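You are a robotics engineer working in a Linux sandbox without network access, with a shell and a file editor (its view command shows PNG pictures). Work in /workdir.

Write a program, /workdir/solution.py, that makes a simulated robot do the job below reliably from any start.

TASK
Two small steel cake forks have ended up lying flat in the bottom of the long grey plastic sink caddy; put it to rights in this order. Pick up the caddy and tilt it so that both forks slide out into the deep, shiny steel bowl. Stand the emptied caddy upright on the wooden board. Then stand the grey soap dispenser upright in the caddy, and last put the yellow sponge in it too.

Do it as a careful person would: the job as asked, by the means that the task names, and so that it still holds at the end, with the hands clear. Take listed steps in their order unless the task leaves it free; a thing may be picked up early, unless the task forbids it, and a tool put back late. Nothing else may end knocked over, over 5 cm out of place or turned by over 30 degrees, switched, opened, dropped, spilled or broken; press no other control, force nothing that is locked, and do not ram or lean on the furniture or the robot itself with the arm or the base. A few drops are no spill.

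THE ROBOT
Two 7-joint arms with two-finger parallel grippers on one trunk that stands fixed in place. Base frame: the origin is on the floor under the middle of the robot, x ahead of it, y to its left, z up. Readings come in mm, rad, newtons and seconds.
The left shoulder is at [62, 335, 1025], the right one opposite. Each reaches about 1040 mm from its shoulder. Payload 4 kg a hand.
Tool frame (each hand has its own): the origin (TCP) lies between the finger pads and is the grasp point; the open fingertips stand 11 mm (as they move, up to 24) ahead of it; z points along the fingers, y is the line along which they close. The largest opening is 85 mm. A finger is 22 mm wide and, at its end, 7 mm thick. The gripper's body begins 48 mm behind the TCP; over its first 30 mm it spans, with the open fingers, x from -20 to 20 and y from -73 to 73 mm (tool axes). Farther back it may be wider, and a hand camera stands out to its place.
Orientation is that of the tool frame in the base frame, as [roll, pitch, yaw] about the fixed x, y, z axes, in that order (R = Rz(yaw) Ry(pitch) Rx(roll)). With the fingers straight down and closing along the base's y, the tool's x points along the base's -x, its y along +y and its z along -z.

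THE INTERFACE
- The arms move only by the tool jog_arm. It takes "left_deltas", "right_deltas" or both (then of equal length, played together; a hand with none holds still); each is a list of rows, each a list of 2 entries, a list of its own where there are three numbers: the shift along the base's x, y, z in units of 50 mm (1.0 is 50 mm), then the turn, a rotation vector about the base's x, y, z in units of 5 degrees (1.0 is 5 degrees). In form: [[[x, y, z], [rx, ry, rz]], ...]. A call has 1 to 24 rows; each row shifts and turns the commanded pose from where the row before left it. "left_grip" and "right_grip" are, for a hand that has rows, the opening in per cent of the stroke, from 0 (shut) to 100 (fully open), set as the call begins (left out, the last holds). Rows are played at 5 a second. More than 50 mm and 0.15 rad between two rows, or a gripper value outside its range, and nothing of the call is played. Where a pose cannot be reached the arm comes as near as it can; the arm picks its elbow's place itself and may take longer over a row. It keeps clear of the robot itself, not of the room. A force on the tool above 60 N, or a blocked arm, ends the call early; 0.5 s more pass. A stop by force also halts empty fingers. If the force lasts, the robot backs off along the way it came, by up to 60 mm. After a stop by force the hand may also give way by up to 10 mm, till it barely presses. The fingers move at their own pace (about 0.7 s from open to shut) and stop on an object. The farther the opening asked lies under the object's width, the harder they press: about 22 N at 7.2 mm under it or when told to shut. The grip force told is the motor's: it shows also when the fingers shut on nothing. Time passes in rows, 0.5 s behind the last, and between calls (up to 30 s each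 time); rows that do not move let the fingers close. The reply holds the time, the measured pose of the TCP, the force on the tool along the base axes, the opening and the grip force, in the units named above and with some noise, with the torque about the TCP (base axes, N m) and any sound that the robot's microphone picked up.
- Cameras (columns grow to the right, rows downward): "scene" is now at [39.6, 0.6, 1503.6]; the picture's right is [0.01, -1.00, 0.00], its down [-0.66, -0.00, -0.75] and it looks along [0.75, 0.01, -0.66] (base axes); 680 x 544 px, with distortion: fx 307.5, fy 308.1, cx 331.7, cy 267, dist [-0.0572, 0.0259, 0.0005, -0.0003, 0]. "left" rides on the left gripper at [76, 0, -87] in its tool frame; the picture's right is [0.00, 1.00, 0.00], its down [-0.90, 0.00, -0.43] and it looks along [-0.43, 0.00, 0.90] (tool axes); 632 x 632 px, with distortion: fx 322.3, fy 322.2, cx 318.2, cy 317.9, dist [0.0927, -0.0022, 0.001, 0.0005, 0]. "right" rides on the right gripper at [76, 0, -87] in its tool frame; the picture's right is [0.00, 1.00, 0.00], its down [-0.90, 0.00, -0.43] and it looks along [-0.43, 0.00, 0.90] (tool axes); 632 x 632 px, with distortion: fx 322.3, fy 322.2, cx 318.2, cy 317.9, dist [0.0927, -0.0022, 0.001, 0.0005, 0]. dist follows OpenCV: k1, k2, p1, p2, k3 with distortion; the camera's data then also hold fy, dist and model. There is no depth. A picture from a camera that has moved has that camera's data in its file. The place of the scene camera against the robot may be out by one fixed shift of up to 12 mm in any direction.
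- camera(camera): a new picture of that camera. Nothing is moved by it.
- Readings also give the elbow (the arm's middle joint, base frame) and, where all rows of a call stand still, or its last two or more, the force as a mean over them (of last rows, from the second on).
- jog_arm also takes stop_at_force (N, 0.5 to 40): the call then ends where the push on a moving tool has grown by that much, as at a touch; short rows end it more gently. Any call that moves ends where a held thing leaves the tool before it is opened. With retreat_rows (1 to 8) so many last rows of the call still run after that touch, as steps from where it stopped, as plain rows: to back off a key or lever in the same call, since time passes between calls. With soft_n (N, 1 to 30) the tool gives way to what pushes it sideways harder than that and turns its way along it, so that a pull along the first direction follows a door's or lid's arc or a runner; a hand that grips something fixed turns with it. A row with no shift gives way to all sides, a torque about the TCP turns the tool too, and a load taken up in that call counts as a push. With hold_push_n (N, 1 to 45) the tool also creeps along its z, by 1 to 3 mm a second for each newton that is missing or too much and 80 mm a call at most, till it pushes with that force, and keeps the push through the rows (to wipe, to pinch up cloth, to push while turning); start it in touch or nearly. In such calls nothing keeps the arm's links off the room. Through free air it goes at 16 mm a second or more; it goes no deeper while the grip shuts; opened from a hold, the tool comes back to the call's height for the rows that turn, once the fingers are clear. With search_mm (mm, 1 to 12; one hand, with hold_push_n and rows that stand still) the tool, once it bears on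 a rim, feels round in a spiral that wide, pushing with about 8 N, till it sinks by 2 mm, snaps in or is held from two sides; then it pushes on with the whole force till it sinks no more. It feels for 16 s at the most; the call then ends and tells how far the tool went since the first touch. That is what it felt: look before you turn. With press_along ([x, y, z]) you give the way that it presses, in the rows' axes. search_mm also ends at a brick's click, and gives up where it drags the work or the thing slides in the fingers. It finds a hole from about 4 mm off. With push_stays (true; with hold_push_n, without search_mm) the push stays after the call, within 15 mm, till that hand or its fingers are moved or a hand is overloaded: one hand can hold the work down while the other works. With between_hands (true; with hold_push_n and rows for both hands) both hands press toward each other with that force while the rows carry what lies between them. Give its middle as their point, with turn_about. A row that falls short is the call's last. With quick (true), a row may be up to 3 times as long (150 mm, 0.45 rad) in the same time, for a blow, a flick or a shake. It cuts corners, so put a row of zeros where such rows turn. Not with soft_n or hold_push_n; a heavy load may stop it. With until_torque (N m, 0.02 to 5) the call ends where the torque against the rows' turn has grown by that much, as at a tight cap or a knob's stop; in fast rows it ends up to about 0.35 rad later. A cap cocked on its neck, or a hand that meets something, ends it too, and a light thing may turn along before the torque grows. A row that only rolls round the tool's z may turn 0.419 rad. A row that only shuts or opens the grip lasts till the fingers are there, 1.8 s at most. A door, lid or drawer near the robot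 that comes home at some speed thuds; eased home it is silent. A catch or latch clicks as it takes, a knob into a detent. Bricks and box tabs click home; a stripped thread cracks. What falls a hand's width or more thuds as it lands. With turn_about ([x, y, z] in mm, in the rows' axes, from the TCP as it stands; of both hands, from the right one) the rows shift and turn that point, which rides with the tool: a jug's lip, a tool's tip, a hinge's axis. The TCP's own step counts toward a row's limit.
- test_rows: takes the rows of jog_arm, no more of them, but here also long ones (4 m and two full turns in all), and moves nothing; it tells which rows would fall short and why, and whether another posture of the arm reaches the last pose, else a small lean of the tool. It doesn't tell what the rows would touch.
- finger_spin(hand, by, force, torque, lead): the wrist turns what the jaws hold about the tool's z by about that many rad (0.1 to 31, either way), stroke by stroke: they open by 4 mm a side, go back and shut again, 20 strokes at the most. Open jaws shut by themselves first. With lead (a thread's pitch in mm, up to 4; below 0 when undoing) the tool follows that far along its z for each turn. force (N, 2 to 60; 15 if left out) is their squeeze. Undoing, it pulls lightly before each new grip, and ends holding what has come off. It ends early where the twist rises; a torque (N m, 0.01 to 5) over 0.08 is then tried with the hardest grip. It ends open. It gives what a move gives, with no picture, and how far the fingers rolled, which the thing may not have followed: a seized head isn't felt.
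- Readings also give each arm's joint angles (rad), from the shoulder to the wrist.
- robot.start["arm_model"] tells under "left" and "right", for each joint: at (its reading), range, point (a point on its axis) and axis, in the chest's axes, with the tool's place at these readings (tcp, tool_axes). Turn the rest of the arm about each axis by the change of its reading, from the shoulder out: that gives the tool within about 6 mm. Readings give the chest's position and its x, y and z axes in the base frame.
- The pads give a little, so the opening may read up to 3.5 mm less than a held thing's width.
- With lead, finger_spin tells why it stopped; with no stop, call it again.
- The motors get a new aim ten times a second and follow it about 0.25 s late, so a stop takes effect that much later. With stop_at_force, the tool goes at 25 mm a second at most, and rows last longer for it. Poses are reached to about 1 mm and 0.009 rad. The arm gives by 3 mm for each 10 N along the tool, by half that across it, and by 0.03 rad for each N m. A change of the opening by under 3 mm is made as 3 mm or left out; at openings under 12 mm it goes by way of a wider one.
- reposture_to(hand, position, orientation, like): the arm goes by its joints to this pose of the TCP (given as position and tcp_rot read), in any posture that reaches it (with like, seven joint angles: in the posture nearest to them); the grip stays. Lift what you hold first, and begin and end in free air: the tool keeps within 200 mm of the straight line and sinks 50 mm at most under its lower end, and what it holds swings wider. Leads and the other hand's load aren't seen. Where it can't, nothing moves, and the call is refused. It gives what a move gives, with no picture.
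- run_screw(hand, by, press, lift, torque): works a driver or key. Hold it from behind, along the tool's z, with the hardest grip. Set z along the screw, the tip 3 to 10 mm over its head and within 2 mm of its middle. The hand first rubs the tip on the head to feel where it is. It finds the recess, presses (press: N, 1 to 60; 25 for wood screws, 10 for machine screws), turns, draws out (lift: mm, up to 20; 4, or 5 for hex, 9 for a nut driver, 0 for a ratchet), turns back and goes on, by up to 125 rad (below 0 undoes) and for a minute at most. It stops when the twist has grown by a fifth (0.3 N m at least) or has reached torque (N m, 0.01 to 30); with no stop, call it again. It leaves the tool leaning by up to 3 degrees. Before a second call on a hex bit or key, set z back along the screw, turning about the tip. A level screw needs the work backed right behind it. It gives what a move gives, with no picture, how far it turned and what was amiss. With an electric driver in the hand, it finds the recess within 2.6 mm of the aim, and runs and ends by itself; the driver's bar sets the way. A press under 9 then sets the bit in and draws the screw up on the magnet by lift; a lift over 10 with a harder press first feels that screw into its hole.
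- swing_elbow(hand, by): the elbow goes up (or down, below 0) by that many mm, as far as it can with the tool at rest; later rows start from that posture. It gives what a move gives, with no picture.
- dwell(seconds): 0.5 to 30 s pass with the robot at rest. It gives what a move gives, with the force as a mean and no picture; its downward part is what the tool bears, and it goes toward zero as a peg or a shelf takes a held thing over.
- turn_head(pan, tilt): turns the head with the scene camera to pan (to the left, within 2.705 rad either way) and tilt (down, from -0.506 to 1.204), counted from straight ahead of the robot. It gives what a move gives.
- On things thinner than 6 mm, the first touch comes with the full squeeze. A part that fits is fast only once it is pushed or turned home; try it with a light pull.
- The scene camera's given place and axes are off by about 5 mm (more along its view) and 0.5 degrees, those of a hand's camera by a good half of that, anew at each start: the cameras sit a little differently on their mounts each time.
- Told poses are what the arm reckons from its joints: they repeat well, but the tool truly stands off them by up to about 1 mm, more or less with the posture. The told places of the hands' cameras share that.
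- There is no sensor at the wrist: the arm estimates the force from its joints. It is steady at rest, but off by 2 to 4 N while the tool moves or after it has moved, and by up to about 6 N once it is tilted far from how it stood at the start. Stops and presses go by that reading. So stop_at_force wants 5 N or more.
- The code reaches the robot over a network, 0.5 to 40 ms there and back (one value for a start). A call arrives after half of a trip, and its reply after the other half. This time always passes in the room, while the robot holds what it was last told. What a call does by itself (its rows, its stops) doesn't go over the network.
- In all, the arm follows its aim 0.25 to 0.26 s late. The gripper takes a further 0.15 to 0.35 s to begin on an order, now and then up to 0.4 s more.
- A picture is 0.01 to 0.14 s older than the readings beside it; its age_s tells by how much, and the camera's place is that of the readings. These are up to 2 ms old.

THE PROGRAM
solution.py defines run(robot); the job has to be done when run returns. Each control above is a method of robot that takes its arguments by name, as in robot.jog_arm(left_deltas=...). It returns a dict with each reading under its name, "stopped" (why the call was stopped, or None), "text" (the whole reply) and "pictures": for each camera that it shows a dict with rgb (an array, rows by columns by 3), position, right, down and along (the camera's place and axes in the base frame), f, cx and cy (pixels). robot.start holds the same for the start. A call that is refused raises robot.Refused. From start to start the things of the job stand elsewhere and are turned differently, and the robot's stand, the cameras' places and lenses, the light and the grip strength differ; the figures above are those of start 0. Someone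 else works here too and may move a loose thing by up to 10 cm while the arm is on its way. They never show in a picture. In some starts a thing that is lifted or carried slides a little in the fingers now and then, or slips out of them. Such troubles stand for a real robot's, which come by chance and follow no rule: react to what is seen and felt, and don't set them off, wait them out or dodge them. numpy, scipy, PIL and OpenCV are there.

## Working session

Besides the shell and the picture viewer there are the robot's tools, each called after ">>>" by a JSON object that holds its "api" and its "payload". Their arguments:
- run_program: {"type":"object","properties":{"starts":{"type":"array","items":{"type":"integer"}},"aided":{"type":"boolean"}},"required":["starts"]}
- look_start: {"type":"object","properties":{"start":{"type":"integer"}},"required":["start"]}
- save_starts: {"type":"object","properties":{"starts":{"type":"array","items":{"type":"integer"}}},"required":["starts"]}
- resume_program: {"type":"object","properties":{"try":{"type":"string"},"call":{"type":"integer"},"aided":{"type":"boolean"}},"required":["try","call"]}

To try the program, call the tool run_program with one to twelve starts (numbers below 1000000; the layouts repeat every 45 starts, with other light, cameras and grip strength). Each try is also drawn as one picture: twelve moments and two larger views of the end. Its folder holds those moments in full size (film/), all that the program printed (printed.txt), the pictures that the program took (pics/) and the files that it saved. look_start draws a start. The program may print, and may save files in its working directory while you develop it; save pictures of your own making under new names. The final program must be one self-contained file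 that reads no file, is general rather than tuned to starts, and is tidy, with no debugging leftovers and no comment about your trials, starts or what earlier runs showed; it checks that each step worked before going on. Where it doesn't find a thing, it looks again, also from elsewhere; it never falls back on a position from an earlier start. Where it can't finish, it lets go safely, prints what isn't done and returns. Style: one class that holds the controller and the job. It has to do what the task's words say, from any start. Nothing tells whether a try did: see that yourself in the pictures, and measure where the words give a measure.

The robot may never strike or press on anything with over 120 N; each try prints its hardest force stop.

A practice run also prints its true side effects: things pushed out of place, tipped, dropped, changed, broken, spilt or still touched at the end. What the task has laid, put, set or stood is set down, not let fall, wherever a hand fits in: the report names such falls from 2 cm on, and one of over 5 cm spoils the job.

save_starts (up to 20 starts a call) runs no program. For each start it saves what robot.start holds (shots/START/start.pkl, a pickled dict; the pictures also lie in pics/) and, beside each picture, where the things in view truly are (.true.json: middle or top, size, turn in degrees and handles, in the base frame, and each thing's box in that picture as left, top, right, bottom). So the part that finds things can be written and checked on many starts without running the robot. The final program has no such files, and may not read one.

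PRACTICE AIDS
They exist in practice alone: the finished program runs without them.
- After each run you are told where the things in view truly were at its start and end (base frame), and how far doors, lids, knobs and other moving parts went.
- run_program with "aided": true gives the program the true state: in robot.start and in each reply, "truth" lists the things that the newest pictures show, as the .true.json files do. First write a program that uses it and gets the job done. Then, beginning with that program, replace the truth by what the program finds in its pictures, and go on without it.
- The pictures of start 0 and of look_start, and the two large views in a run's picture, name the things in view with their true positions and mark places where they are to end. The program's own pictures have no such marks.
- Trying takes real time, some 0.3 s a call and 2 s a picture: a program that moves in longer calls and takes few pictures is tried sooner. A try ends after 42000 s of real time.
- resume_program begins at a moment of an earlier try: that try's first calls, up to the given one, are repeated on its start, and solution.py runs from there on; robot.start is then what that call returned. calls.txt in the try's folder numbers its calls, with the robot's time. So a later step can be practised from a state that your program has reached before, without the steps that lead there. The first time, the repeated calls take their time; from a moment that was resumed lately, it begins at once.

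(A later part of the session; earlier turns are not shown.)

```bash
cd /workdir; cat src/20_plan.py
```

```text
    # ---------------------------------------------------------------------------- planning

    def penalty(self, gap, comfortable):
        """Nothing for a comfortable gap, rising as it narrows, unfit once it is gone.

        A plan that was made before a grasp has to hold after it, so then a little less will do.
        """
        tight = (1 - gap / comfortable).clip(0)
        return np.where(tight > (1.15 if self.held else 1), UNFIT - gap, 10 * tight ** 2 + 12 * tight ** 8)

    def others(self, name):
        return [thing for thing in self.things.items() if thing[0] != name]

    def surroundings(self, hand):
        """The blocks of everything that stays put while this hand works."""
        other = HANDS[hand == "left"]
        centres, radii = self.body(other, self.joints(other)[None], self.opening(other))
        bulky = around(centres[0, radii > 14], radii[radii > 14] + 10)
        unseen = UNSEEN if len(self.things) < len(SOLIDS) else ()
        return np.concatenate([blocks(self.room, FITTINGS + unseen), blocks(pose(), [*TRUNK, *bulky])])

    def crowding(self, centres, radii, fixed, near=(), absent=()):
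        """The cost of an arm's spheres for coming close to the room or to things.

        They may come as close as they like to the things in near; those in absent are left out.
        """
        gaps, bulky = over_worktop(apply(inverse(self.room), centres)) - radii, radii > 10
        cost = self.penalty(gaps[:, bulky].min(1) - 6, 30) + self.penalty(gaps[:, ~bulky].min(1) - 1, 3)
        cost += self.penalty(clearance(centres, radii, fixed), 40)
        for name, place in self.things.items():
            if name not in absent:
                gap = clearance(centres, radii, solid(name, place))
                cost += self.penalty(gap + 1, 6) if name in near else self.penalty(gap, 30)
        return cost

    def squeezing(self, name, places, fixed, ignored):
        """The cost of a carried thing's places for coming close to the room or to other things.

        It may stay as close as it is now; a lying thing may also brush a bowl that flares over it.
        """
        spheres = load_spheres(name)
        carried, now = apply(places, spheres[:, :3]), apply(self.things[name], spheres[:, :3])
        lifted = now + (0, 0, 40 * is_tipped(self.things[name]))
        cases = [(fixed, spheres[:, 3], [now])]
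        cases += [(solid(*thing), spheres[:, 3] + 5, [now, lifted])
                  for thing in self.others(name) if thing[0] not in ignored]
        cost = 0.0
        for obstacles, radii, allowed in cases:
            leeway = max(4 - clearance(np.array(allowed), radii, obstacles).min(), 0)
            cost = cost + self.penalty(clearance(carried, radii, obstacles) + leeway, 40)
        return cost

    def strain(self, hand, q, opening, fixed, load=None, near=(), absent=()):
        """The cost of postures; load is a carried thing's name and its poses in the tool frame."""
        centres, radii = self.body(hand, q, opening)
        low, high = self.arms[hand]["range"].T
        cost = self.penalty(np.minimum(q - low, high - q).min(1) - 0.04, 0.4)
        cost += self.penalty(q[:, 3] - 0.3, 0.4) + self.penalty(centres[:, 4, 2] - 1120, 120)
        if load:
            name, grips = load
            absent = (*absent, name)
            cost += self.squeezing(name, self.forward(hand, q)[0] @ grips, fixed, (*absent, *near))
        return cost + self.crowding(centres, radii, fixed, near, absent)

    def trace(self, hand, q, paths, opening, load=None, cost=0.0, **scene):
        """Follows paths (n, t, 4, 4) in thought; gives the last postures and the costs so far."""
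        q, total = q.copy(), np.zeros(len(q)) + cost
        fixed = self.surroundings(hand)
        for goals in paths.swapaxes(0, 1):
            live = np.flatnonzero(total < UNFIT)
            if not len(live):
                break
            q[live], miss = self.solve(hand, q[live], goals[live], 3)
            carried = load and (load[0], np.broadcast_to(load[1], (len(q), 4, 4))[live])
            cost = self.strain(hand, q[live], opening, fixed, carried, **scene)
            total[live] += np.where((cost >= UNFIT) | (miss > 3), UNFIT, cost / 5)
        return q, total

    def routes(self, hand, goal):
        """Ways through joint space from here to a posture, the best first."""
        here, opening = self.joints(hand), self.opening(hand)
        low, high = self.arms[hand]["range"].T
        fixed = self.surroundings(hand)
        share = np.linspace(0, 1, 11)[:, None]
        for spread, count in ((0.0, 1), (0.3, 150), (0.6, 400)):
            middle = self.random.uniform(0.2, 0.8, (count, 1)) * (goal - here) + here
            middle = (middle + spread * self.random.normal(size=(count, 7))).clip(low + 0.1, high - 0.1)
            steps = np.concatenate([here + (middle - here)[:, None] * share,
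                                    middle[:, None] + (goal - middle)[:, None] * share], 1)
            costs = self.strain(hand, steps.reshape(-1, 7), opening, fixed).reshape(count, -1)
            easiest = np.maximum(np.minimum.accumulate(costs, axis=1), costs[:, -1:])
            length = np.linalg.norm(np.diff(steps, axis=1), axis=2).sum(1)
            cost = 1.5 * (costs - easiest).max(1) + length + (costs >= UNFIT).sum(1)
            for best in cheapest(cost, 2):
                if spread == 0 and cost[best] - length[best] < 2:
                    yield [goal]
                elif spread:
                    yield [middle[best], goal]

    def travel(self, hand, goal, opening=None):
        """Takes an empty hand through free air to a posture; tells whether it got there."""
        if opening is not None and abs(self.opening(hand) - opening) > 3:
            self.grip(hand, opening)
        for _ in range(3):
            route = next(self.routes(hand, goal), None)
            if route is None:
                return False
            if all(self.swing(hand, stop) for stop in route):
                return True
        return False

    def swing(self, hand, goal):
        """Goes straight through joint space, in legs so short that the arm takes no other way."""
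        here = self.joints(hand)
        legs = int(np.abs(goal - here)[:6].max() / 0.7) + 1
        for stop in np.linspace(here, goal, legs + 1)[1:]:
            tool = self.forward(hand, stop[None])[0][0]
            try:
                reply = self.call("reposture_to", hand=hand, position=tool[:3, 3].tolist(),
                                  orientation=Rotation.from_matrix(tool[:3, :3]).as_euler("xyz").tolist(),
                                  like=stop.tolist())
            except self.robot.Refused:
                return False
            if reply["stopped"]:
                return False
        return np.abs(self.joints(hand) - goal).max() < 0.5

    def creep(self, hand, goals, stride, **scene):
        """Takes a hand through some poses, one by one, as far as there is room for that."""
        for goal in goals:
            q, _ = self.solve(hand, self.joints(hand)[None], goal[None], 6)
            _, cost = self.trace(hand, q, goal[None, None], self.opening(hand), **scene)
            if cost[0] >= UNFIT or not self.follow(hand, goal, stride, stride / 230):
                break

    def go_to_best(self, hands, tools, extra):
        """Takes one of the hands to whichever of some poses is easiest; gives that hand or None."""
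        options = []
        for hand in hands:
            index, q = self.postures(hand, tools)
            if len(index):
                cost = self.strain(hand, q, self.opening(hand), self.surroundings(hand)) + extra[index]
                cost += 0.7 * np.linalg.norm(q - self.joints(hand), axis=1)
                options += [(cost[best], hand, q[best]) for best in cheapest(cost, 3)]
        for _, hand, q in sorted(options, key=lambda option: option[0]):
            if self.travel(hand, q):
                return hand
        return None

    def rest(self, hand):
        """Takes a hand up and aside, open, with its camera facing the work."""
        if hand in self.rests and self.is_at(hand, self.rests[hand]):
            return
        if self.opening(hand) < STROKE - 5:
            self.grip(hand, STROKE)
        x, y, z = combinations((300, 380, 460), (360, 440), (1240, 1300))
        places = np.c_[x, y * (1 if hand == "left" else -1), z]
        dx, dy, dz = (apply(self.room, SURVEY[:1]) - places).T
        lean = np.degrees(np.arctan2(np.hypot(dx, dy), -dz)).clip(None, 50)
        if self.go_to_best([hand], tool_pose(places, np.degrees(np.arctan2(dy, dx)), lean), x / 100):
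            self.rests[hand] = self.tool(hand)

    def plan_grasp(self, name, grasps, liking, opening, onward):
        """Chooses hand, posture and grasp (a tool pose in the thing's frame) for a whole errand.

        onward(hand, postures, tool poses, the thing's poses in the tool) prices what follows.
        """
        options, spheres = [], hand_spheres(opening)
        for hand in HANDS:
            tools = self.things[name] @ grasps
            rough = self.crowding(apply(tools, spheres[:, :3]), spheres[:, 3], self.surroundings(hand), (name,))
            fitting = np.flatnonzero(rough + liking < UNFIT)
            index, first = self.postures(hand, backed(tools[fitting], STANDOFF))
            if not len(index):
                continue
            index = fitting[index]
            tools = tools[index]
            q, cost = self.trace(hand, first, glide(backed(tools, STANDOFF), tools, 5), opening,
                                 near=(name,))
            cost += liking[index]
            ranked = cheapest(cost, len(cost))
            kinds = np.c_[index, np.round(q[:, 2] / 0.8), np.sign(q[:, 5]), np.round(q[:, 6] / 3)][ranked]
            keep = ranked[np.sort(np.unique(kinds, axis=0, return_index=True)[1])][:24]
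            if len(keep):
                rest = onward(hand, q[keep], tools[keep], grasps[index[keep]])
                options += [(total, hand, first[k], grasps[index[k]], opening)
                            for k, total in zip(keep, cost[keep] + rest) if total < UNFIT]
        return options

    def carrying(self, hand, name, tools, grips, ends, floors, long_way, inward):
        """Paths of a tool that take a thing up, across, and to an end that is in the air.

        On its way it swings in toward the shoulder by inward mm, where the arm has more room.
        """
        begins = tools @ grips
        spheres = apply(begins, load_spheres(name)[:, :3])
        middles = (spheres.min(1) + spheres.max(1)) / 2
        free = shifted(begins, (apply(self.room, [BASIN_EXIT]) - middles) * (1, 1, 0) * (middles[:, 2:] < COUNTER - 30))
        lifted = raised(free, name, np.maximum(floors, lowest(begins, name)))
        across = glide(lifted, ends, 14, long_way == 1)
        toward = (self.arms[hand]["points"][1] - across[..., :3, 3]) * (1, 1, 0)
        bow = inward[:, None] * np.sin(np.linspace(0, np.pi, 15)[1:])
        across = shifted(across, toward * (bow / np.linalg.norm(toward, axis=-1))[..., None])
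        heights = np.linspace(lowest(lifted, name), lowest(ends, name), 15).T[:, 1:]
        places = np.concatenate([begins[:, None], glide(free, lifted, 3), raised(across, name, heights)], 1)
        angle = np.linalg.norm(turn_between(begins, ends), axis=1)
        effort = 0.7 * np.where(long_way, 2 * np.pi - angle, angle) + inward / 60
        effort += UNFIT * long_way * (angle < 1.8)
        return self.drawn_in(hand, places @ inverse(grips)[:, None])[:, 1:], effort

    def reach(self, hand, tools):
        """From the shoulder to the wrist, for poses of the tool."""
        return backed(tools, WRIST)[..., :3, 3] - self.arms[hand]["points"][1]

    def drawn_in(self, hand, paths):
        """Paths of a tool, moved toward the shoulder where they stretch the arm between their ends."""
        reach = self.reach(hand, paths)
        ends = np.linalg.norm(reach[:, [0, -1]], axis=-1).T
        most = np.linspace(*ends, paths.shape[1]).T.clip(EASY_REACH)
        share = np.sqrt((most ** 2 - reach[..., 2] ** 2).clip(0) / (reach[..., :2] ** 2).sum(-1))
        return shifted(paths, reach * (1, 1, 0) * (share.clip(None, 1) - 1)[..., None])

    def plan_delivery(self, hand, q, tools, grips, name, goals=None):
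        """For each start, the cheapest way to carry a thing to one of the goals and let go.

        Gives the costs and the tool's paths; their last three poses lower the thing.
        """
        width = width_between_pads(name, grips).max()
        wide = (BOTTLE_WIDTH if name == "dispenser" else width) + HOLDS[name].release
        spheres = hand_spheres(wide)
        goals, liking, near = goals or self.goals(name, grips)
        goals = np.broadcast_to(goals, (len(q), *goals.shape[-3:]))
        liking = np.broadcast_to(liking, goals.shape[:2])
        ends = (goals @ inverse(grips)[:, None]).reshape(-1, 4, 4)
        reach = np.linalg.norm(self.reach(hand, ends), axis=1)
        rough = self.crowding(apply(ends, spheres[:, :3]), spheres[:, 3], self.surroundings(hand),
                              near, (name,))
        rough += self.penalty(FULL_REACH - reach, 90) + self.penalty(reach - 270, 120)
        rough += 0.7 * np.linalg.norm(turn_between(np.repeat(tools, goals.shape[1], 0), ends), axis=1)
        count = min(goals.shape[1], max(6, 48 // len(q)))
        chosen = np.argsort(rough.reshape(len(q), -1) + liking, axis=1)[:, :count]
        start, rank, rise, long_way, inward = combinations(
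            range(len(q)), range(count), CARRY_HEIGHTS, (0, 1), (0, 120)).astype(int)
        goal = start, chosen[start, rank]
        above = raised(goals[goal], name, np.maximum(COUNTER + rise, lowest(goals[goal], name) + 75))
        paths, effort = self.carrying(hand, name, tools[start], grips[start], above, COUNTER + rise,
                                      long_way, inward)
        paths = np.concatenate([paths, glide(above, goals[goal], 3) @ inverse(grips)[start, None]], 1)
        load = (name, grips[start])
        q, cost = self.trace(hand, q[start], paths[:, :-3], width, load, cost=effort // UNFIT * UNFIT)
        q, cost = self.trace(hand, q, paths[:, -3:], width, load, cost, near=near)
        away = glide(paths[:, -1], leaving(name, paths[:, -1], grips[start]), 5)
        _, cost = self.trace(hand, q, np.concatenate([paths[:, -1:], away], 1), wide, None, cost,
                             near=near, absent=(name,))
        cost += liking[goal] + effort + rise / 100
        best = best_of_each(cost, len(chosen), 1)
        return cost[best], paths[best]

    def pouring_poses(self, heading, tilts, cant=0.0):
        """Poses of the caddy with its lower end over the near side of the bowl's mouth.

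        With a cant it also leans sideways by that many degrees.
        """
        bowl = self.things["bowl"][:3, 3]
        lip = pose(bowl, np.asarray(heading, float)[..., None]) @ pose((-POUR_BACK, 0, 0), roll=cant)
        places = lip @ pose(pitch=tilts) @ pose((-CADDY_INSIDE[0] / 2, 0, -CADDY[2]))
        return raised(places, "caddy", bowl[2] + BOWL_HEIGHT + POUR_GAP)

    def plan_pour(self, hand, q, tools, grips):
        """For each start, the cheapest way to pour and then to reach the board.

        Gives the costs, the tool's paths to the start of the pour and the pour's headings.
        """
        starts = len(q)
        start, heading, rise, long_way, inward = combinations(
            range(starts), range(0, 360, 15), (70, BOWL_HEIGHT + 20), (0, 1), (0, 120)).astype(int)
        pours = self.pouring_poses(heading, POUR_TILTS)
        paths, effort = self.carrying(hand, "caddy", tools[start], grips[start], pours[:, 0],
                                      COUNTER + rise, long_way, inward)
        steepest = np.maximum(POUR_TILTS[0], tilt_of(tools @ grips)[start]) + 3
        spills = tilt_of(paths @ grips[start, None]).max(1) > steepest
        paths = np.concatenate([paths, pours[:, 1:] @ inverse(grips)[start, None]], 1)
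        too_far = np.linalg.norm(self.reach(hand, paths), axis=-1).max(1) > FULL_REACH
        q, cost = self.trace(hand, q[start], paths, CADDY_WALL, ("caddy", grips[start]),
                             UNFIT * (spills | too_far | (effort >= UNFIT)))
        cost += effort
        keep = best_of_each(cost, starts, max(1, 12 // starts))
        cost[keep] += self.plan_delivery(hand, q[keep], paths[keep, -1], grips[start[keep]], "caddy")[0]
        best = keep[best_of_each(cost[keep], starts, 1)]
        return cost[best], paths[best, :1 - len(POUR_TILTS)], heading[best]

    def grasps(self, name):
        """Sets of tool poses in a thing's frame by which it can be taken, with costs and opening."""
        tipped = is_tipped(self.things[name])
        if name == "caddy":
            end, side, lean, flipped = combinations((0, 180), (-1, 1), (15, 25, 35, 45), (0, 1))
            angle = np.radians(lean)
            height = CADDY[2] - np.minimum(48 * np.cos(angle) - 20 * np.sin(angle) - 12, 12)
            along = FORK_ROOM - 24 * np.sin(angle) - 11 * np.cos(angle)
            wall = np.array(CADDY[:2]) / 2 - CADDY_WALL / 2 - 1
            turn = pose(yaw=180 * flipped)
            by_side = tool_pose(np.c_[along, side * wall[1], height], 0, lean) @ turn
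            by_end = tool_pose(np.c_[0 * side - wall[0], 0 * side, height], 90 * side, lean) @ turn
            liking = 0.04 * np.abs(lean - 30) + 3 * flipped
            yield (np.concatenate([pose(yaw=end) @ by_side, pose(yaw=end) @ by_end]),
                   np.r_[liking, liking + 5], 30)
        elif name == "dispenser" and tipped:
            for heights, opening, back, cost in (((35, 70), 72, 5, 0), ((35, 70), 66, 12, 10),
                                                 ((NECK_HEIGHT - 3,), 39, 12, 10)):
                height, heading, lean, flipped = combinations(heights, range(0, 360, 6), range(40, 141, 10), (0, 1))
                tools = tool_pose(np.c_[0 * height, 0 * height, height], heading, lean) @ pose(yaw=180 * flipped)
                yield backed(tools, back), cost + 0.05 * np.abs(lean - 65) + 3 * flipped + 3 * (height < 50), opening
        elif name == "dispenser":
            heading, lean = combinations(range(0, 360, 10), (40, 50, 60, 70, 80))
            liking = 0.005 * (lean - 65) ** 2 + 1.5 * (1 - np.cos(np.radians(heading))) ** 2  # nozzle away
            yield tool_pose((0, 0, 72), heading, lean), liking, 76
            yield tool_pose((0, 0, NECK_HEIGHT), heading, lean), liking + 30, 60
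        else:
            side, skew, lean = combinations(range(0, 360, 90), (-15, 0, 15), (-25, -12, 0, 12, 24, 36, 46, 56))
            top = pose((0, SPONGE[1] / 2, SPONGE[2] / 2), roll=-90) if tipped else pose((0, 0, SPONGE[2]))
            yield (top @ tool_pose((0, 0, 0), side + skew, lean),
                   0.08 * np.abs(lean - 5) + 0.4 * np.abs(skew) + UNFIT * tipped * (side % 180 == 0), 80)

    def spare_places(self, name):
        """Like goals, for each of some spots where a thing can be left, upright or as it came."""
        spheres, spots = load_spheres(name), self.free_spots(40)
        lies = np.array([pose(), self.origin][:1 + is_tipped(self.origin)])
        lies = raised(shifted(lies, -apply(lies, spheres[:, :3]).mean(1)), name, 0)
        places = pose(spots)[:, None] @ np.concatenate(pose(yaw=range(20, 360, 40))[:, None] @ lies)
        centres = apply(places.reshape(-1, 4, 4), spheres[:, :3])
        obstacles = [blocks(self.room, FITTINGS), *(solid(*thing) for thing in self.others(name))]
        cost = self.penalty(clearance(centres, spheres[:, 3], np.concatenate(obstacles)) - 5, 55)
        cost += UNFIT * ~on_counter(apply(inverse(self.room), centres), 30).all(1)
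        cost += np.linalg.norm(centres.mean(1) - apply(self.room, SURVEY)[0], axis=1) / 30
        cost = cost.reshape(len(spots), -1) + self.random.uniform(0, 3, places.shape[1]) + tilt_of(places) / 15
        return [(places[spot], cost[spot], ()) for spot in distinct(spots, 1 / cost.min(1), 8, 90)]

    def goals(self, name, grips):
        """Where a thing may end, a cost for each place, and what the hand comes near there."""
        if name == "caddy":
            yaw = np.arange(0, 360, 15)
            return (self.things["board"] @ pose((0, 0, BOARD[2]), yaw),
                    12 * np.abs(np.sin(np.radians(yaw))), ("board",))
        caddy = self.things["caddy"]
        if name == "dispenser":
            end, yaw = combinations((-1, 1), range(0, 360, 15))
            inward = (-end * np.cos(np.radians(yaw))).clip(0)
            return (caddy @ pose(np.c_[DISPENSER_SEAT * end, 0 * end, 0 * end + CADDY_WALL], yaw),
                    3 * inward + np.where(end > 0, *self.end_costs), ("caddy", "board"))
        end = -np.sign((inverse(caddy) @ self.things["dispenser"])[0, 3])
        along, heading, lean, roll = combinations(
            (30, 40, 50), range(0, 360, 90), (-12, 0, 12, 24, 36), (-10, 0, 10))
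        places = caddy @ tool_pose((0, 0, 0), heading, lean) @ pose(roll=roll) @ grips[:, None]
        middles = apply(caddy, np.c_[along * end, 0 * along, 0 * along])
        places = shifted(places, middles - apply(places, [(0, 0, SPONGE[2] / 2)])[..., 0, :])
        corners = apply(inverse(caddy) @ places, load_spheres(name)[:, :3])
        room = np.min(np.array(CADDY_INSIDE) / 2 - np.abs(corners[..., :2]), axis=(-1, -2)) - 4
        slope = np.degrees(np.arccos(np.abs(places[..., 2, :3]).max(-1).clip(None, 1)))
        return (raised(places, name, caddy[2, 3] + CADDY_WALL + 2),
                0.05 * np.abs(along - 44) + 0.2 * slope + self.penalty(room, 10), ("caddy", "board", "dispenser"))
```

```bash
cd /workdir; cat src/30_see.py; cat src/90_tail.py src/91_devtail.py src/92_mishaps.py
```

```text
    # ------------------------------------------------------------------------------ seeing

    def snap(self, camera):
        """A new view by one of the cameras."""
        picture = self.call("camera", camera=camera)["pictures"][camera]
        return self.view_of(camera, picture)

    def view_of(self, camera, picture):
        """A picture with the arms blanked out and with the counter's colour taken as neutral."""
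        centres, radii = zip(*(self.body(hand, self.joints(hand)[None], self.opening(hand)) for hand in HANDS))
        view = make_view(picture, np.concatenate(centres, 1)[0], np.concatenate(radii) + 4)
        view.camera, view.frame = camera, view.frame @ self.mounts[camera]
        view.tool = self.tool(camera) if camera in HANDS else None
        if self.room is not None and not self.held:
            _, blue, green, shown = sample(view, self.free_spots(25))
            self.tints[camera] += list(np.c_[blue, green][shown > 0.99])
        if self.tints[camera]:
            view.layers[..., 1:3] -= np.median(self.tints[camera], axis=0)
        return view

    def free_spots(self, step):
        """Points on the counter that none of the fittings takes up."""
        spots = combinations(np.arange(-750, 580, step), np.arange(-570, 800, step), (COUNTER,)).T
        spots = spots[on_counter(spots, 0)]
        gaps = clearance(spots[:, None] + (0, 0, 20), np.zeros(1), blocks(pose(), FITTINGS))
        return apply(self.room, spots[gaps > 0])

    def find_room(self, view):
        """The kitchen's frame, from the sink and the counter's edge in a view, or None."""
        sink, rows = pose((-SINK[0], -SINK[1], 0)), marks_of("room")
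        middles = combinations(range(150, 1100, 12), range(-900, 900, 12), (0,)).T
        scores = agreement([view], marks_of("sink"), pose(middles) @ sink, 6, (-4, 4))
        rooms = pose(middles[distinct(middles, scores, 150, 13), None], np.arange(0, 360, 1.5)) @ sink
        stands = inverse(rooms)[..., :3, 3]
        rooms = rooms[(stands[..., 0] < -100) & (stands[..., 1] > 100)]
        scores = agreement([view], rows, rooms, 6, (-5, 5))
        rooms = np.array([refine([view], rows, room, room, (0, 0, 0.05, 30, 30, 0))
                          for room in rooms[distinct(rooms[:, :3, 3], scores, 5, 25)]])
        scores = agreement([view], rows, rooms, 3, (-4, 0, 4))
        return rooms[scores.argmax()] if scores.max() > 0.45 else None

    def remount(self, views, move):
        """Corrects a camera's frame and its views, in which everything showed moved by that much."""
        change = inverse(move)
        self.mounts[views[0].camera] = self.mounts[views[0].camera] @ change
        for view in views:
            view.frame = view.frame @ change

    def calibrate_hand(self, views):
        """Measures how a hand's camera sits, by the open fingers in its views."""
        bare = [copy.copy(view) for view in views]
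        for view in bare:
            view.frame, view.layers = pose(), np.maximum(view.layers, np.float32((-9, -9, -9, 1)))
        pads = placed(marks_of("pads"), inverse(views[0].frame) @ views[0].tool)
        self.remount(views, search(bare, pads, pose(), pose(), (0.004, 0.004, 0.004, 2.5, 2.5, 3.7), 0.7))

    def calibrate_head(self, view):
        """Measures how the head's camera sits, by all that the hands' cameras have found."""
        known = {**self.things, "room": self.room}
        rows = np.concatenate([placed(marks_of(name), place) for name, place in known.items()])
        move = search([view], rows, pose(), view.frame, (0.008, 0.008, 0.008, 8, 8, 10), 3)
        self.remount([view], inverse(view.frame) @ move @ view.frame)

    def resting_spots(self, name):
        """Points on the counter, the board and the floors of sink and caddy where a thing can be."""
        spots = self.free_spots(10)
        if name in HOLDS:
            x, y = combinations(range(-140, 141, 10), range(-140, 141, 10))
            basin = np.c_[x + SINK[0], y + SINK[1], 0 * x + BASIN_FLOOR][np.hypot(x, y) < BASIN_RADIUS - 20]
            spots = np.r_[spots, apply(self.room, basin)]
        for support, size, height in (("board", BOARD[:2], BOARD[2]), ("caddy", CADDY_INSIDE, CADDY_WALL)):
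            if support in self.things and name in HOLDS and name != support:
                over = np.abs(apply(inverse(self.things[support]), spots)[:, :2]) < np.array(size) / 2
                spots[over.all(1), 2] = self.things[support][2, 3] + height
        for other in {"caddy", "bowl"} & set(self.things) if name in ("dispenser", "sponge") else ():
            spots = spots[clearance(spots[:, None] + (0, 0, 30), np.zeros(1), solid(other, self.things[other])) > 10]
        return spots

    def guesses(self, name, views, prior):
        """For each way in which a thing can lie, its likely places, going by its colour alone."""
        spots, look = self.resting_spots(name), LOOKS[PARTS[name][0][0]]
        if prior is not None:
            spots = spots[np.linalg.norm(spots[:, :2] - prior[:2, 3], axis=1) < 140]
        for height, yaws, lie in LIES[name]:
            points = spots[:, None] + combinations((-10, 10), (-10, 10), (height,)).T
            _, blue, green, shown = np.stack([sample(view, points) for view in views], 1)
            unlike_counter = (blue / look[4] + green / look[5]).clip(0, 2.5)
            fit = fits_colour(look, blue, green) * (0.5 + 0.2 * unlike_counter) * (shown > 0.99)
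            fit = fit.sum((0, 2)) / ((shown > 0.99).sum((0, 2)) + 1)
            likely = np.argsort(-fit)[:12000 // len(yaws)]
            yield (pose(spots[likely[fit[likely] > 0.2], None], yaws) @ pose(*lie)).reshape(-1, 4, 4)

    def find(self, name, views, prior=None):
        """A thing's place as the views show it, or None; with a prior place, only near that."""
        others, places = self.others(name), []
        for tipped, guesses in enumerate(self.guesses(name, views, prior)):
            rows = marks_of(name, tipped)
            for place in shortlist(views, rows, guesses, others) if len(guesses) else ():
                for reaches in ((14, 10, 7), (7, 5, 4, 3)):
                    if name == "dispenser":
                        spun = place @ pose(yaw=np.arange(0, 360, 10))
                        place = spun[agreement(views, marks_of(name, True), spun, 3, (-2, 2), others).argmax()]
                    place = refine(views, rows, place, pose(place[:3, 3]), (0, 0, 0.3, 20, 20, tipped),
                                   reaches, others)
                places.append(place)
        if prior is not None:
            freedom = (0, 0, 0.15 if name == "dispenser" else 0.02, 3, 3, 0)
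            places.append(refine(views, marks_of(name, is_tipped(prior)), prior, pose(prior[:3, 3]), freedom,
                                 (8, 6, 4, 3), others))
        if not places:
            return None
        scores = np.array([agreement(views, marks_of(name, is_tipped(place)), place[None], 2.5, (-1.5, 1.5), others)[0]
                           - 0.06 * is_tipped(place) for place in places])
        if prior is not None:
            scores[-1] += 0.05
        self.dbg = np.array(places), scores
        place = places[scores.argmax()]
        if prior is not None and not is_tipped(place):
            place = place @ pose(yaw=ALIKE[name] * np.round(yaw_of(inverse(place) @ prior) / ALIKE[name]))
        stays = prior is not None and np.linalg.norm((place - prior)[:3, 3]) < 6
        in_sink = place[2, 3] < COUNTER - 50  # where edges are faint and nothing else lies
        return place if scores.max() > FOUND[name] - 0.1 * stays - 0.08 * in_sink else None

    def measure_dispenser(self, views):
        """Like measure_load, but the pump blocks the hand's own view.

        The opening tells whether the bottle has sunk, and the other views whether it has then swung.
        """
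        name, hand, grip = self.held
        if self.opening(hand) < self.width - 3:
            grip = grip @ pose((0, 0, inverse(grip)[2, 3] - np.interp(self.opening(hand), *NARROWING)))
        swings = np.arange(-60, 61, 3) if self.opening(hand) < 40 else np.zeros(1)
        grips = pose(pitch=swings) @ grip
        good, seen, _ = tally([view for view in views if view.camera != hand], marks_of(name, True),
                              self.tool(hand) @ grips, 3, (-3, 0, 3))
        return grips[np.argmax(good - 0.45 * seen - 0.25 * np.abs(swings) + 7 * (swings == 0))]

    def measure_load(self, views):
        """The held thing's pose in the tool frame; it can slide and turn between the pads."""
        name, hand, grip = self.held
        if name == "dispenser":
            return self.measure_dispenser(views)
        tool, rows = self.tool(hand), marks_of(name)
        down = tool[:3, :3] @ (tool[2, :3] * (-1, 0, -1))
        places = pose(np.outer(range(0, 72, 6), down)) @ tool @ grip
        good, seen, _ = tally(views, rows, places, 3, (-3, 3))
        places = np.array([places[0], *(search(views, rows, places[k], tool, (0.01, 0.07, 0.01, 10, 1, 10), 2.5)
                                        for k in sorted({0, (good - 0.3 * seen).argmax()}))])
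        good, seen, _ = tally(views, rows, places, 2.5, (-1.5, 1.5))
        self.dbg = places, good, seen
        merit = good - 0.45 * seen
        merit[0] += 5 + 0.05 * seen[0]
        return inverse(tool) @ places[merit.argmax()]

    def caddy_shows_forks(self, view):
        """Whether something narrow, bright and less blue than the caddy shows on its floor."""
        place = self.things["caddy"]
        floor = apply(place, combinations(range(-88, 89), range(-32, 33), (CADDY_WALL + 1,)).T)
        bright, blue, _, shown = sample(view, floor).reshape(4, 177, 65)
        shown = (shown > 0.99) & ~hides("caddy", place, view.frame[:3, 3], floor).reshape(shown.shape)
        ridges = cv2.morphologyEx(np.where(shown, bright, 9).astype(np.float32), cv2.MORPH_TOPHAT, np.ones((17, 17)))
        self.dbg = (shown & (ridges > 0.25) & (blue < 0.1)).sum()
        return (shown & (ridges > 0.25) & (blue < 0.1)).sum() > 220

    def bowl_shows_forks(self, view):
        """Whether something narrow shows against the smooth inside of the bowl."""
        mouth = combinations(range(-72, 73), range(-72, 73), (BOWL_HEIGHT,)).T
        bright, _, _, shown = sample(view, apply(self.things["bowl"], mouth)).reshape(4, 145, 145)
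        inside = (shown > 0.99) & (np.hypot(*mouth.T[:2]).reshape(shown.shape) < 66)
        self.dbg = (inside & (np.abs(bright - ndimage.median_filter(bright, 11)) > 0.2)).sum()
        return (inside & (np.abs(bright - ndimage.median_filter(bright, 11)) > 0.2)).sum() > 100

def run(robot):
    CaddyJob(robot).run()

class Logger:
    def __init__(s, robot):
        s.r=robot; s.start=robot.start; s.Refused=robot.Refused; s.log=[('start',{},{k:v for k,v in robot.start.items() if k!='pictures'})]; s.notes={}; s.events=[]
    def __getattr__(s, name):
        def f(**k):
            try: r=getattr(s.r,name)(**k)
            except s.Refused as e:
                s.log.append((name,k,{'refused':str(e)})); print('REFUSED',name,str(e)[:80]); raise
            s.log.append((name,k,{a:b for a,b in r.items() if a!='pictures'}))
            if r.get('stopped') and 'stop_at_force' not in k: print('STOPPED',len(s.log)-1,name,r['stopped'][:70])
            return r
        return f
class DevJob(CaddyJob):
    def ev(s,kind,**k):
        import time
        s.robot.events.append(dict(k,kind=kind,call=len(s.robot.log)-1,cpu=time.process_time()))
    def snap(s,camera):
        import inspect
        v=super().snap(camera); L=s.robot; v.call=len(L.log)-1
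        L.notes[v.call]=dict(camera=camera,held=s.held,things=dict(s.things),room=s.room,mounts=dict(s.mounts),tint=np.median(s.tints[camera],axis=0) if s.tints[camera] else 0,state={k:v for k,v in s.state.items() if k!='pictures'},stack=[f.function for f in inspect.stack()[1:8] if f.function[0]!='<'])
        return v
    def find(s,name,views,prior=None):
        s.dbg=None; p=super().find(name,views,prior); s.ev('find',name=name,views=[v.call for v in views],prior=prior,p=p,dbg=s.dbg,things=dict(s.things)); return p
    def measure_load(s,views):
        s.dbg=None; g=super().measure_load(views); t=s.tool(s.held[1]); s.ev('load',name=s.held[0],views=[v.call for v in views],prior=t@s.held[2],p=t@g,tool=t,dbg=s.dbg,w=s.opening(s.held[1])); return g
    def caddy_shows_forks(s,view):
        r=super().caddy_shows_forks(view); s.ev('forks',views=[view.call],p=s.things['caddy'],n=s.dbg); return r
    def bowl_shows_forks(s,view):
        r=super().bowl_shows_forks(view); s.ev('bowl',views=[view.call],n=s.dbg,poured=s.poured); return r
    def options_for(s,name,goals=()):
        o=super().options_for(name,goals); s.ev('options',name=name+'*'*bool(goals),best=[(c,h,g) for c,h,_,g,_ in o[:1]],n=len(o)); return o
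    def lower(s,goal,slack):
        _,hand,grip=s.held; r=super().lower(goal,slack); s.ev('lower',gap=(s.tool(hand)@grip-goal)[2,3],ok=r); return r
def run(robot):
    import pickle
    L=Logger(robot); job=DevJob(L)
    try: job.run()
    finally:
        pickle.dump((L.log,L.notes),open('log.pkl','wb')); pickle.dump(L.events,open('events.pkl','wb'))

class MishapJob(DevJob):
    """Also looks into the empty bowl, for comparison."""
    def survey(s):
        super().survey(); v=s.look_at(apply(s.things["bowl"], [(0, 0, BOWL_HEIGHT)])[0], 260)
        if v and s.update('bowl',v): s.bowl_shows_forks(v[0])
def run(robot):
    import pickle
    L=Logger(robot); job=MishapJob(L)
    try: job.run()
    finally:
        pickle.dump((L.log,L.notes),open('log.pkl','wb')); pickle.dump(L.events,open('events.pkl','wb'))
```

```bash
cd /workdir; cat src/40_job.py
```

```text
    # ----------------------------------------------------------------------------- looking

    def look_at(self, point, distance, views=()):
        """Views of a point by a free hand, from another side than the views given: one or none."""
        hands = [hand for hand in HANDS if not self.held or hand != self.held[1]]
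        leans, stretches = (5, 20, 35, 48, 60), (1, 1.4, 1.8)
        heading, lean, stretch = combinations(
            range(0, 360, 30), *((leans, stretches) if self.held else (leans[:-1], stretches[:1])))
        tools = tool_pose(point, heading, lean) @ pose((-60, 0, 87) - np.outer(stretch, (0, 0, distance)))
        extra = 0.1 * lean + 8 * (stretch - 1)
        for view in views:
            extra += (8 - np.linalg.norm(tools[:, :3, 3] - view.frame[:3, 3], axis=1) / 35).clip(0)
        if self.held:
            extra += 30 * self.hidden_share(hands[0], tools, point)
        hand = self.go_to_best(hands, tools, extra)
        if not hand:
            return []
        view = self.snap(hand)
        self.rest(hand)
        return [view]

    def hidden_share(self, hand, tools, point):
        """How much of the space round a point is hidden from a hand's camera, for some poses."""
        eyes = apply(tools, [HAND_CAMERA])[:, None]
        ends = point + combinations((-50, 50), (-50, 50), (0,)).T
        rays = eyes + (ends[:, None] - eyes) * np.linspace(0.1, 0.9, 12)[:, None]
        gaps = clearance(rays.reshape(-1, 12, 3), np.zeros(12), self.surroundings(hand))
        return (gaps < 0).reshape(len(tools), -1).mean(1)

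    def overview(self):
        return [self.snap(camera) for camera in CAMERAS]

    def register(self):
        """Finds the kitchen's frame with the head's camera, looking round if it has to."""
        self.room = self.find_room(self.view_of("scene", self.robot.start["pictures"]["scene"]))
        if self.room is not None:
            return
        for pan in (0.0, -0.6, 0.6, -1.2, 1.2):
            self.call("turn_head", pan=pan, tilt=0.75)
            self.room = self.find_room(self.snap("scene"))
            if self.room is not None:
                x, y, _ = apply(self.room, SURVEY)[0]
                self.call("turn_head", pan=float(np.arctan2(y, x)), tilt=0.75)
                return
        raise GiveUp("cannot find the counter")

    def survey(self):
        """Measures the cameras' mounts, the kitchen's frame and the places of all the things."""
        self.register()
        for hand in HANDS:
            self.rest(hand)
        head, *views = self.overview()
        for point in apply(self.room, SURVEY[:3]):
            views += self.look_at(point, 400)
        for hand in HANDS:
            self.calibrate_hand([view for view in views if view.camera == hand])
        self.room = refine(views, marks_of("room"), self.room, self.room, (0, 0, 0.02, 15, 15, 0),
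                           (25, 18, 12, 8, 5, 4))
        for name in PARTS:
            self.locate(name, views)
        self.calibrate_head(head)
        pump = apply(self.things["dispenser"], [(0, 0, 155)])
        if not any(sample(view, pump)[3] > 0.99 for view in views):
            self.locate("dispenser", self.look_at(pump[0] - (0, 0, 60), 400) + views)

    def update(self, name, views):
        """Brings a thing's place up to date if the views show it; tells whether they do."""
        place = self.find(name, views, self.things.get(name))
        if place is not None:
            self.things[name] = place
        return place is not None

    def locate(self, name, views):
        """Like update, but looks again, first near the old place and then all over the counter."""
        if self.update(name, views):
            return
        prior, looks = self.things.pop(name, None), []
        near = [apply(prior, [(0, 0, 40)])[0]] * 2 if prior is not None else []
        for number, point in enumerate([*near, *apply(self.room, SURVEY)]):
            looks += self.look_at(point, 400, looks)
            place = self.find(name, looks[-2:], prior if number < len(near) else None) if looks else None
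            if place is not None:
                self.things[name] = place
                return
        raise GiveUp(f"cannot find the {name}")

    def has_moved(self, name, views, tolerance):
        """Whether the thing that the load is meant for is off the place where it was last seen.

        Unless the views bear that place out, the free hand goes to look.
        """
        before = self.things[name]
        place = self.find(name, views, before)
        if place is not None and distance_between(before, place) < 5:
            return False
        point = apply(before if place is None else place, [(0, 0, 40)])[0]
        if not self.update(name, self.look_at(point, 350) + views):
            raise Mishap(f"the {name} is not to be seen")
        return distance_between(before, self.things[name]) > tolerance

    def review(self, name):
        """Looks at a thing from close by and brings all places up to date; gives the close views."""
        close = self.look_at(apply(self.things.get(name, self.origin), [(0, 0, 40)])[0], 330)
        views = close + self.overview()
        for other in PARTS:
            needed = other in (name, SUPPORTS[name]) or other == "bowl" and not self.poured
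            (self.locate if needed else self.update)(other, views)
        return close

    def check_bowl(self):
        """Looks into the bowl, from up to three sides, for the forks."""
        views = []
        for _ in range(3):
            views += self.look_at(apply(self.things["bowl"], [(0, 0, BOWL_HEIGHT)])[0], 260, views)
            if views and self.update("bowl", views) and self.bowl_shows_forks(views[-1]):
                return
        print("Not done: the caddy is empty, but no fork shows in the bowl.")

    def is_holding(self, name, hand):
        return self.opening(hand) > HOLDS[name].least and self.state[hand + "_grip_force"] > 2

    def hangs_straight(self):
        """Whether the fingers hold the dispenser's neck, with its nozzle clear of the palm."""
        name, hand, grip = self.held
        return (is_under_pump(name, self.tool(hand), grip) and abs(self.opening(hand) - NECK_WIDTH) < 2
                and grip[2, 0] > -0.35)

    def check_load(self):
        """Makes sure that the thing is still well held and measures how; gives the views taken."""
        name, hand, grip = self.held
        views = self.overview()
        if not self.is_holding(name, hand):
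            self.held = None
            self.grip(hand, width_between_pads(name, grip) + HOLDS[name].release)
            away = leaving(name, self.tool(hand), grip @ pose((0, 0, -LIFT)))
            self.creep(hand, glide(self.tool(hand), away, 4), 15, absent=(name,))
            del self.things[name]
            raise Mishap(f"the {name} slipped out")
        self.held = name, hand, self.measure_load(views)
        self.things[name], self.width = self.tool(hand) @ self.held[2], self.opening(hand)
        if np.linalg.norm((inverse(self.held[2]) - inverse(grip))[:3, 3]) > 20 and not self.hangs_straight():
            raise Mishap(f"the {name} slid in the fingers")
        return views

    # ----------------------------------------------------------------------------- the job

    @staticmethod
    def grips_for(name, grasps):
        """The thing's poses in the tool frame; the caddy's x points away from the hand."""
        grips = inverse(grasps)
        return grips @ pose(yaw=180.0 * (grasps[..., 0, 3] > 0)) if name == "caddy" else grips

    def options_for(self, name, spares=()):
        """Ways to take a thing and do its errand, or bring it to a spare place, the best first."""
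        def onward(hand, q, tools, grasps):
            start = hand, q, tools, self.grips_for(name, grasps)
            if name == "caddy" and not self.poured and not spares:
                return self.plan_pour(*start)[0]
            return np.min([self.plan_delivery(*start, name, goals)[0] for goals in spares or [None]], axis=0)

        options = []
        for grasps, liking, opening in self.grasps(name):
            tools = self.things[name] @ grasps
            for tried in self.tried:
                liking = liking + 12 * ((np.linalg.norm((tools - tried)[:, :3, 3], axis=1) < 20)
                                        & (np.linalg.norm(turn_between(tried, tools), axis=1) < 0.3))
            options += self.plan_grasp(name, grasps, liking, opening, onward)
        return sorted(options, key=lambda option: option[0])

    def rate_ends(self):
        """Prices each end of the caddy for the dispenser by how well the sponge goes in after it."""
        dispenser, costs = self.things["dispenser"], []
        for end in (1, -1):
            self.things["dispenser"] = self.things["caddy"] @ pose((end * DISPENSER_SEAT, 0, CADDY_WALL), 90)
            options = self.options_for("sponge")
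            costs.append(min(options[0][0], 70) if options else 100)
        self.things["dispenser"], self.end_costs = dispenser, np.array(costs) - min(costs)

    def pick_up(self, name, options):
        """Takes a thing in one of some ways and lifts it clear of where it stood."""
        for _, hand, q, grasp, opening in options[:6]:
            if self.travel(hand, q, opening):
                break
        else:
            raise Mishap(f"no way to reach the {name}")
        self.tried.append(self.things[name] @ grasp)
        standoff = self.tool(hand)
        try:
            self.close_on(name, hand, grasp)
        except Mishap:
            self.grip(hand, opening)
            self.follow(hand, standoff, stride=15)
            raise
        self.held = name, hand, self.grips_for(name, inverse(self.things[name]) @ self.tool(hand))
        self.origin, self.width = self.tool(hand) @ self.held[2], self.opening(hand)
        self.creep(hand, [shifted(self.tool(hand), (0, 0, LIFT))], 8, near=tuple(self.things), absent=(name,))
        self.check_load()

    def close_on(self, name, hand, grasp):
        """Goes in along the fingers, looking twice more on the way, and shuts them on a thing."""
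        planned = self.things[name]
        goal = planned @ grasp
        for distance in (STANDOFF, 40):
            if not self.follow(hand, backed(goal, distance), stride=20):
                raise Mishap(f"the way to the {name} is blocked")
            place = self.find(name, [self.snap(hand)], self.things[name])
            if place is None:
                raise Mishap(f"the {name} is no longer there")
            self.things[name] = place
            change = inverse(planned) @ place
            if np.linalg.norm(change[:3, 3]) > 20 or abs(yaw_of(change)) > (30 if name == "dispenser" else 12):
                raise Mishap(f"the {name} has moved")
            goal = (place @ pose(yaw=-yaw_of(change)) if name == "dispenser" else place) @ grasp
        if not self.follow(hand, np.array([backed(goal, 35), goal]), stride=5, stop_at_force=12):
            raise Mishap(f"the fingers ran into something at the {name}")
        self.grip(hand, HOLDS[name].squeeze)
        if not self.is_holding(name, hand):
            raise Mishap(f"the fingers missed the {name}")

    def carry(self, path):
        """Takes the held thing up and then across, but no farther once it stirs in the fingers."""
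        name, hand, _ = self.held
        return all(self.follow(hand, leg, stride=22, sweep=0.08) and self.is_holding(name, hand)
                   and abs(self.opening(hand) - self.width) < 3 for leg in (self.tool(hand), path[:3], path[3:]))

    def pour(self):
        """Tilts the held caddy over the bowl until no fork is left in it."""
        _, hand, _ = self.held
        for _ in range(5):
            cost, paths, headings = self.plan_pour(
                hand, self.joints(hand)[None], self.tool(hand)[None], self.held[2][None])
            if cost[0] >= UNFIT:
                raise Mishap("no way to the bowl")
            arrived = self.carry(paths[0, :-1])
            if not self.has_moved("bowl", self.check_load(), 20) and arrived:
                break
        else:
            raise Mishap("cannot bring the caddy to the bowl")
        self.tilt(headings[0], POUR_TILTS[:2])
        self.poured = self.tilt(headings[0], POUR_TILTS[2:])
        away_from_fingers = 1 if inverse(self.held[2])[1, 3] > 0 else -1
        for cant in (20, 10, -15, 0):
            cants = cant * away_from_fingers * np.hanning(len(SHAKE_TILTS)) ** 0.3
            self.poured = self.poured or self.tilt(headings[0], SHAKE_TILTS, cants)
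        if not self.poured:
            raise Mishap("the forks stay in the caddy")
        clear = shifted(self.tool(hand), pose(yaw=headings[0])[:3, 0] * -30)  # of a fork that leans on the lip
        self.creep(hand, [clear], 6, load=("caddy", self.held[2]))

    def tilt(self, heading, tilts, cants=0.0):
        """Tilts the caddy over the bowl, as far as there is room; tells whether that emptied it."""
        _, hand, grip = self.held
        self.creep(hand, self.pouring_poses(heading, tilts, cants) @ inverse(grip), 8, load=("caddy", grip))
        self.call("dwell", seconds=0.7)
        view = self.check_load()[CAMERAS.index(hand)]
        return tilt_of(self.things["caddy"]) > 85 and not self.caddy_shows_forks(view)

    def way_to(self, goals):
        """The cost and the tool's path to take the held thing to its place or to other goals."""
        name, hand, grip = self.held
        cost, paths = self.plan_delivery(hand, self.joints(hand)[None], self.tool(hand)[None], grip[None], name, goals)
        return cost[0], paths[0]

    def deliver(self, goals=None):
        """Carries the held thing to its place or to other goals, lowers it and lets it go."""
        name, aside = self.held[0], np.zeros(3)
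        support = SUPPORTS[name]
        for _ in range(6):
            cost, path = self.way_to(goals)
            if cost >= UNFIT:
                break
            goal = path[-1] @ self.held[2]
            arrived = self.carry(path[:-3])
            views = self.check_load()
            if not goals:
                before = self.things[support]
                if self.has_moved(support, views, 15):
                    continue
                goal = self.things[support] @ inverse(before) @ goal
            if arrived:
                if self.lower(shifted(goal, aside), 30):
                    return self.let_go(shifted(goal, aside))
                aside[:2] = self.random.uniform(-8, 8, 2)
        raise Mishap(f"cannot set the {name} down")

    def lower(self, goal, slack):
        """Lowers the held thing till it stands; if that is over slack mm early, lifts it again."""
        name, hand, grip = self.held
        end = goal @ inverse(grip)
        above = shifted(end, (0, 0, max(self.tool(hand)[2, 3] - end[2, 3], 12)))
        self.follow(hand, above, stride=10, sweep=0.04)
        if self.follow(hand, shifted(end, (0, 0, 12)), stride=5, stop_at_force=10):
            depth = 30 if is_under_pump(name, end, grip) else 8  # it hangs less far down if it has swung
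            self.follow(hand, shifted(end, (0, 0, -depth)), stride=2, stop_at_force=7)
        if self.tool(hand)[2, 3] - end[2, 3] < slack:
            return True
        self.follow(hand, above, stride=10)
        self.check_load()
        return False

    def let_go(self, place):
        """Opens the fingers round the held thing, which stands at a place, and backs them away."""
        name, hand, grip = self.held
        away, width = leaving(name, self.tool(hand), grip), max(width_between_pads(name, grip), self.width)
        if is_under_pump(name, self.tool(hand), grip):
            self.grip(hand, max(self.opening(hand), NECK_WIDTH) + 6)
            self.follow(hand, shifted(self.tool(hand), (0, 0, -DIP)), stride=3, stop_at_force=6)
            width = BOTTLE_WIDTH
        self.things[name], self.origin, self.held = place, place, None
        self.grip(hand, width + HOLDS[name].release)
        self.follow(hand, away, stride=10)

    def set_aside(self, spares):
        """Sets the held thing down at whichever of some spare places is easiest to get to."""
        self.deliver(min(spares, key=lambda goals: self.way_to(goals)[0]))

    def put_back(self):
        """Sets the held thing down where it came from, if it is still over that place, or else aside."""
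        name, hand, grip = self.held
        offset = (self.tool(hand) @ grip - self.origin)[:3, 3]
        above = np.hypot(*offset[:2]) < 30 and np.linalg.norm(turn_between(self.tool(hand) @ grip, self.origin)) < 0.25
        if above and (offset[2] < 8 or self.lower(self.origin, np.inf)):
            self.let_go(self.origin)
        else:
            self.set_aside(self.spare_places(name))

    def make_safe(self):
        """Sets down what is held, which then has to be found anew, and takes both hands away."""
        if self.held:
            name, hand, _ = self.held
            try:
                self.put_back()
            except Mishap:
                if self.held:
                    drop = lowest(self.things[name], name) - COUNTER
                    self.follow(hand, shifted(self.tool(hand), (0, 0, -drop)), stride=5, stop_at_force=7)
                    self.let_go(self.tool(hand) @ self.held[2])
            self.things.pop(name, None)
        for hand in HANDS:
            self.rest(hand)

    def is_placed(self, name):
        """Whether a thing, as last seen, stands where the job wants it."""
        within = inverse(self.things[SUPPORTS[name]]) @ self.things[name]
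        x, y, z = apply(within, [(0, 0, 15)])[0]
        if name == "caddy":
            return self.poured and np.hypot(x, y) < 35 and tilt_of(within) < 8
        return abs(x) < 80 and abs(y) < 25 and z < 45 and (name == "sponge" or tilt_of(within) < 10)

    def attempt(self, name):
        """Does a thing's errand; if it lies too awkwardly for that, first moves it into the open."""
        self.origin = self.things[name]
        if name == "dispenser":
            self.rate_ends()
        options = self.options_for(name)
        if not options:
            spares = self.spare_places(name)
            self.pick_up(name, self.options_for(name, spares))
            return self.set_aside(spares)
        self.pick_up(name, options)
        if name == "caddy" and not self.poured:
            self.pour()
        self.deliver()

    def errand(self, name):
        """Takes a thing to its place and looks whether it is there, trying again after mishaps."""
        for _ in range(12):
            try:
                self.attempt(name)
            except Mishap as mishap:
                print(f"Trying again: {mishap}.")
            self.make_safe()
            close = self.review(name)
            if name == "caddy" and any(self.caddy_shows_forks(view) for view in close):
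                self.poured = False
            if self.is_placed(name):
                return
        raise GiveUp(f"the {name} is not in its place")

    def run(self):
        try:
            self.survey()
            self.errand("caddy")
            self.check_bowl()
            self.errand("dispenser")
            self.errand("sponge")
            for name in HOLDS:
                if not self.is_placed(name):
                    raise GiveUp(f"the {name} did not stay in its place")
        except GiveUp as trouble:
            print("Not done:", trouble)
        if self.room is not None:
            self.make_safe()
```

```bash
cd /workdir; python3 - <<'E'
p='src/30_see.py'; s=open(p).read()
old=s[s.index("        self.dbg = (inside & (np.abs(bright - ndimage.median_filter(bright, 11))"):]
new='''        self.dbg = (inside & (np.abs(bright - ndimage.median_filter(bright, 7)) > 0.2)).sum()
        return (inside & (np.abs(bright - ndimage.median_filter(bright, 7)) > 0.2)).sum() > 170
'''
s=s.replace(old,new); open(p,'w').write(s)
E
tail -8 src/30_see.py; ls dev; ls runs | tail -12; cat runs/022_start121/printed.txt; echo; cat runs/022_start124/printed.txt
```

```text
    def bowl_shows_forks(self, view):
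        """Whether something narrow shows against the smooth inside of the bowl."""
        mouth = combinations(range(-72, 73), range(-72, 73), (BOWL_HEIGHT,)).T
        bright, _, _, shown = sample(view, apply(self.things["bowl"], mouth)).reshape(4, 145, 145)
        inside = (shown > 0.99) & (np.hypot(*mouth.T[:2]).reshape(shown.shape) < 66)
        self.dbg = (inside & (np.abs(bright - ndimage.median_filter(bright, 7)) > 0.2)).sum()
        return (inside & (np.abs(bright - ndimage.median_filter(bright, 7)) > 0.2)).sum() > 170
base.py
cab.py
common.py
data.py
dbg1.py
dbg2.py
dbg3.py
dbg4.py
dbg5.py
dbg6.py
ed.py
fake.py
fitik.py
forks.py
groups.py
hand.py
hand2.py
judge.py
jumps.py
kin.py
lg.py
lg2.py
log.pkl
meas.py
mont.py
ortho.py
ov.py
overlay.py
plantest.py
rep.py
replay.py
runfake.sh
see.py
spheres.py
summ.py
t1.py
t2.py
t3.py
t_all.py
t_all2.py
t_b94.py
t_bw.py
t_bw2.py
t_c95.py
t_cal.py
t_cl.py
t_cl2.py
t_cl3.py
t_clear.py
t_close.py
t_col.py
t_collect.py
t_disp.py
t_droop.py
t_fing.py
t_fk2.py
t_forks.py
t_fp.py
t_head.py
t_hm.py
t_hook.py
t_ld.py
t_learn.py
t_lie.py
t_lie2.py
t_lie3.py
t_lie4.py
t_lie5.py
t_lie6.py
t_ly.py
t_merit.py
t_miss.py
t_mv.py
t_nop.py
t_opt.py
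t_peek.py
t_pour.py
t_pour2.py
t_rep.py
t_rim.py
t_room.py
t_room2.py
t_roomfit.py
t_s94.py
t_s95.py
t_shape.py
t_show.py
t_sink.py
t_sk.py
t_sk2.py
t_sl2.py
t_slide.py
t_survey.py
t_top.py
t_top2.py
t_top3.py
t_v106.py
t_vw.py
t_w63.py
t_w94.py
t_y106.py
t_yaw.py
t_yaw2.py
topview.py
v1.py
v2.py
v3.py
v4.py
v5.py
vis.py
why.py
021_start113
021_start114
022_start115
022_start116
022_start117
022_start118
022_start119
022_start120
022_start121
022_start122
022_start123
022_start124
Trying again: the dispenser is no longer there.
STOPPED 127 jog_arm stopped in row 8 (right hand): the held thing left the tool; the comma
Trying again: the dispenser slipped out.
STOPPED 248 jog_arm stopped in row 5 (right hand): the held thing left the tool; the comma
Trying again: the dispenser slipped out.
STOPPED 275 jog_arm stopped in row 5 (right hand): the held thing left the tool; the comma
Trying again: the dispenser slipped out.
Trying again: cannot set the dispenser down.

Trying again: no way to the bowl.
STOPPED 130 jog_arm stopped in row 6 (right hand): the held thing left the tool; the comma
Trying again: the dispenser slipped out.
```

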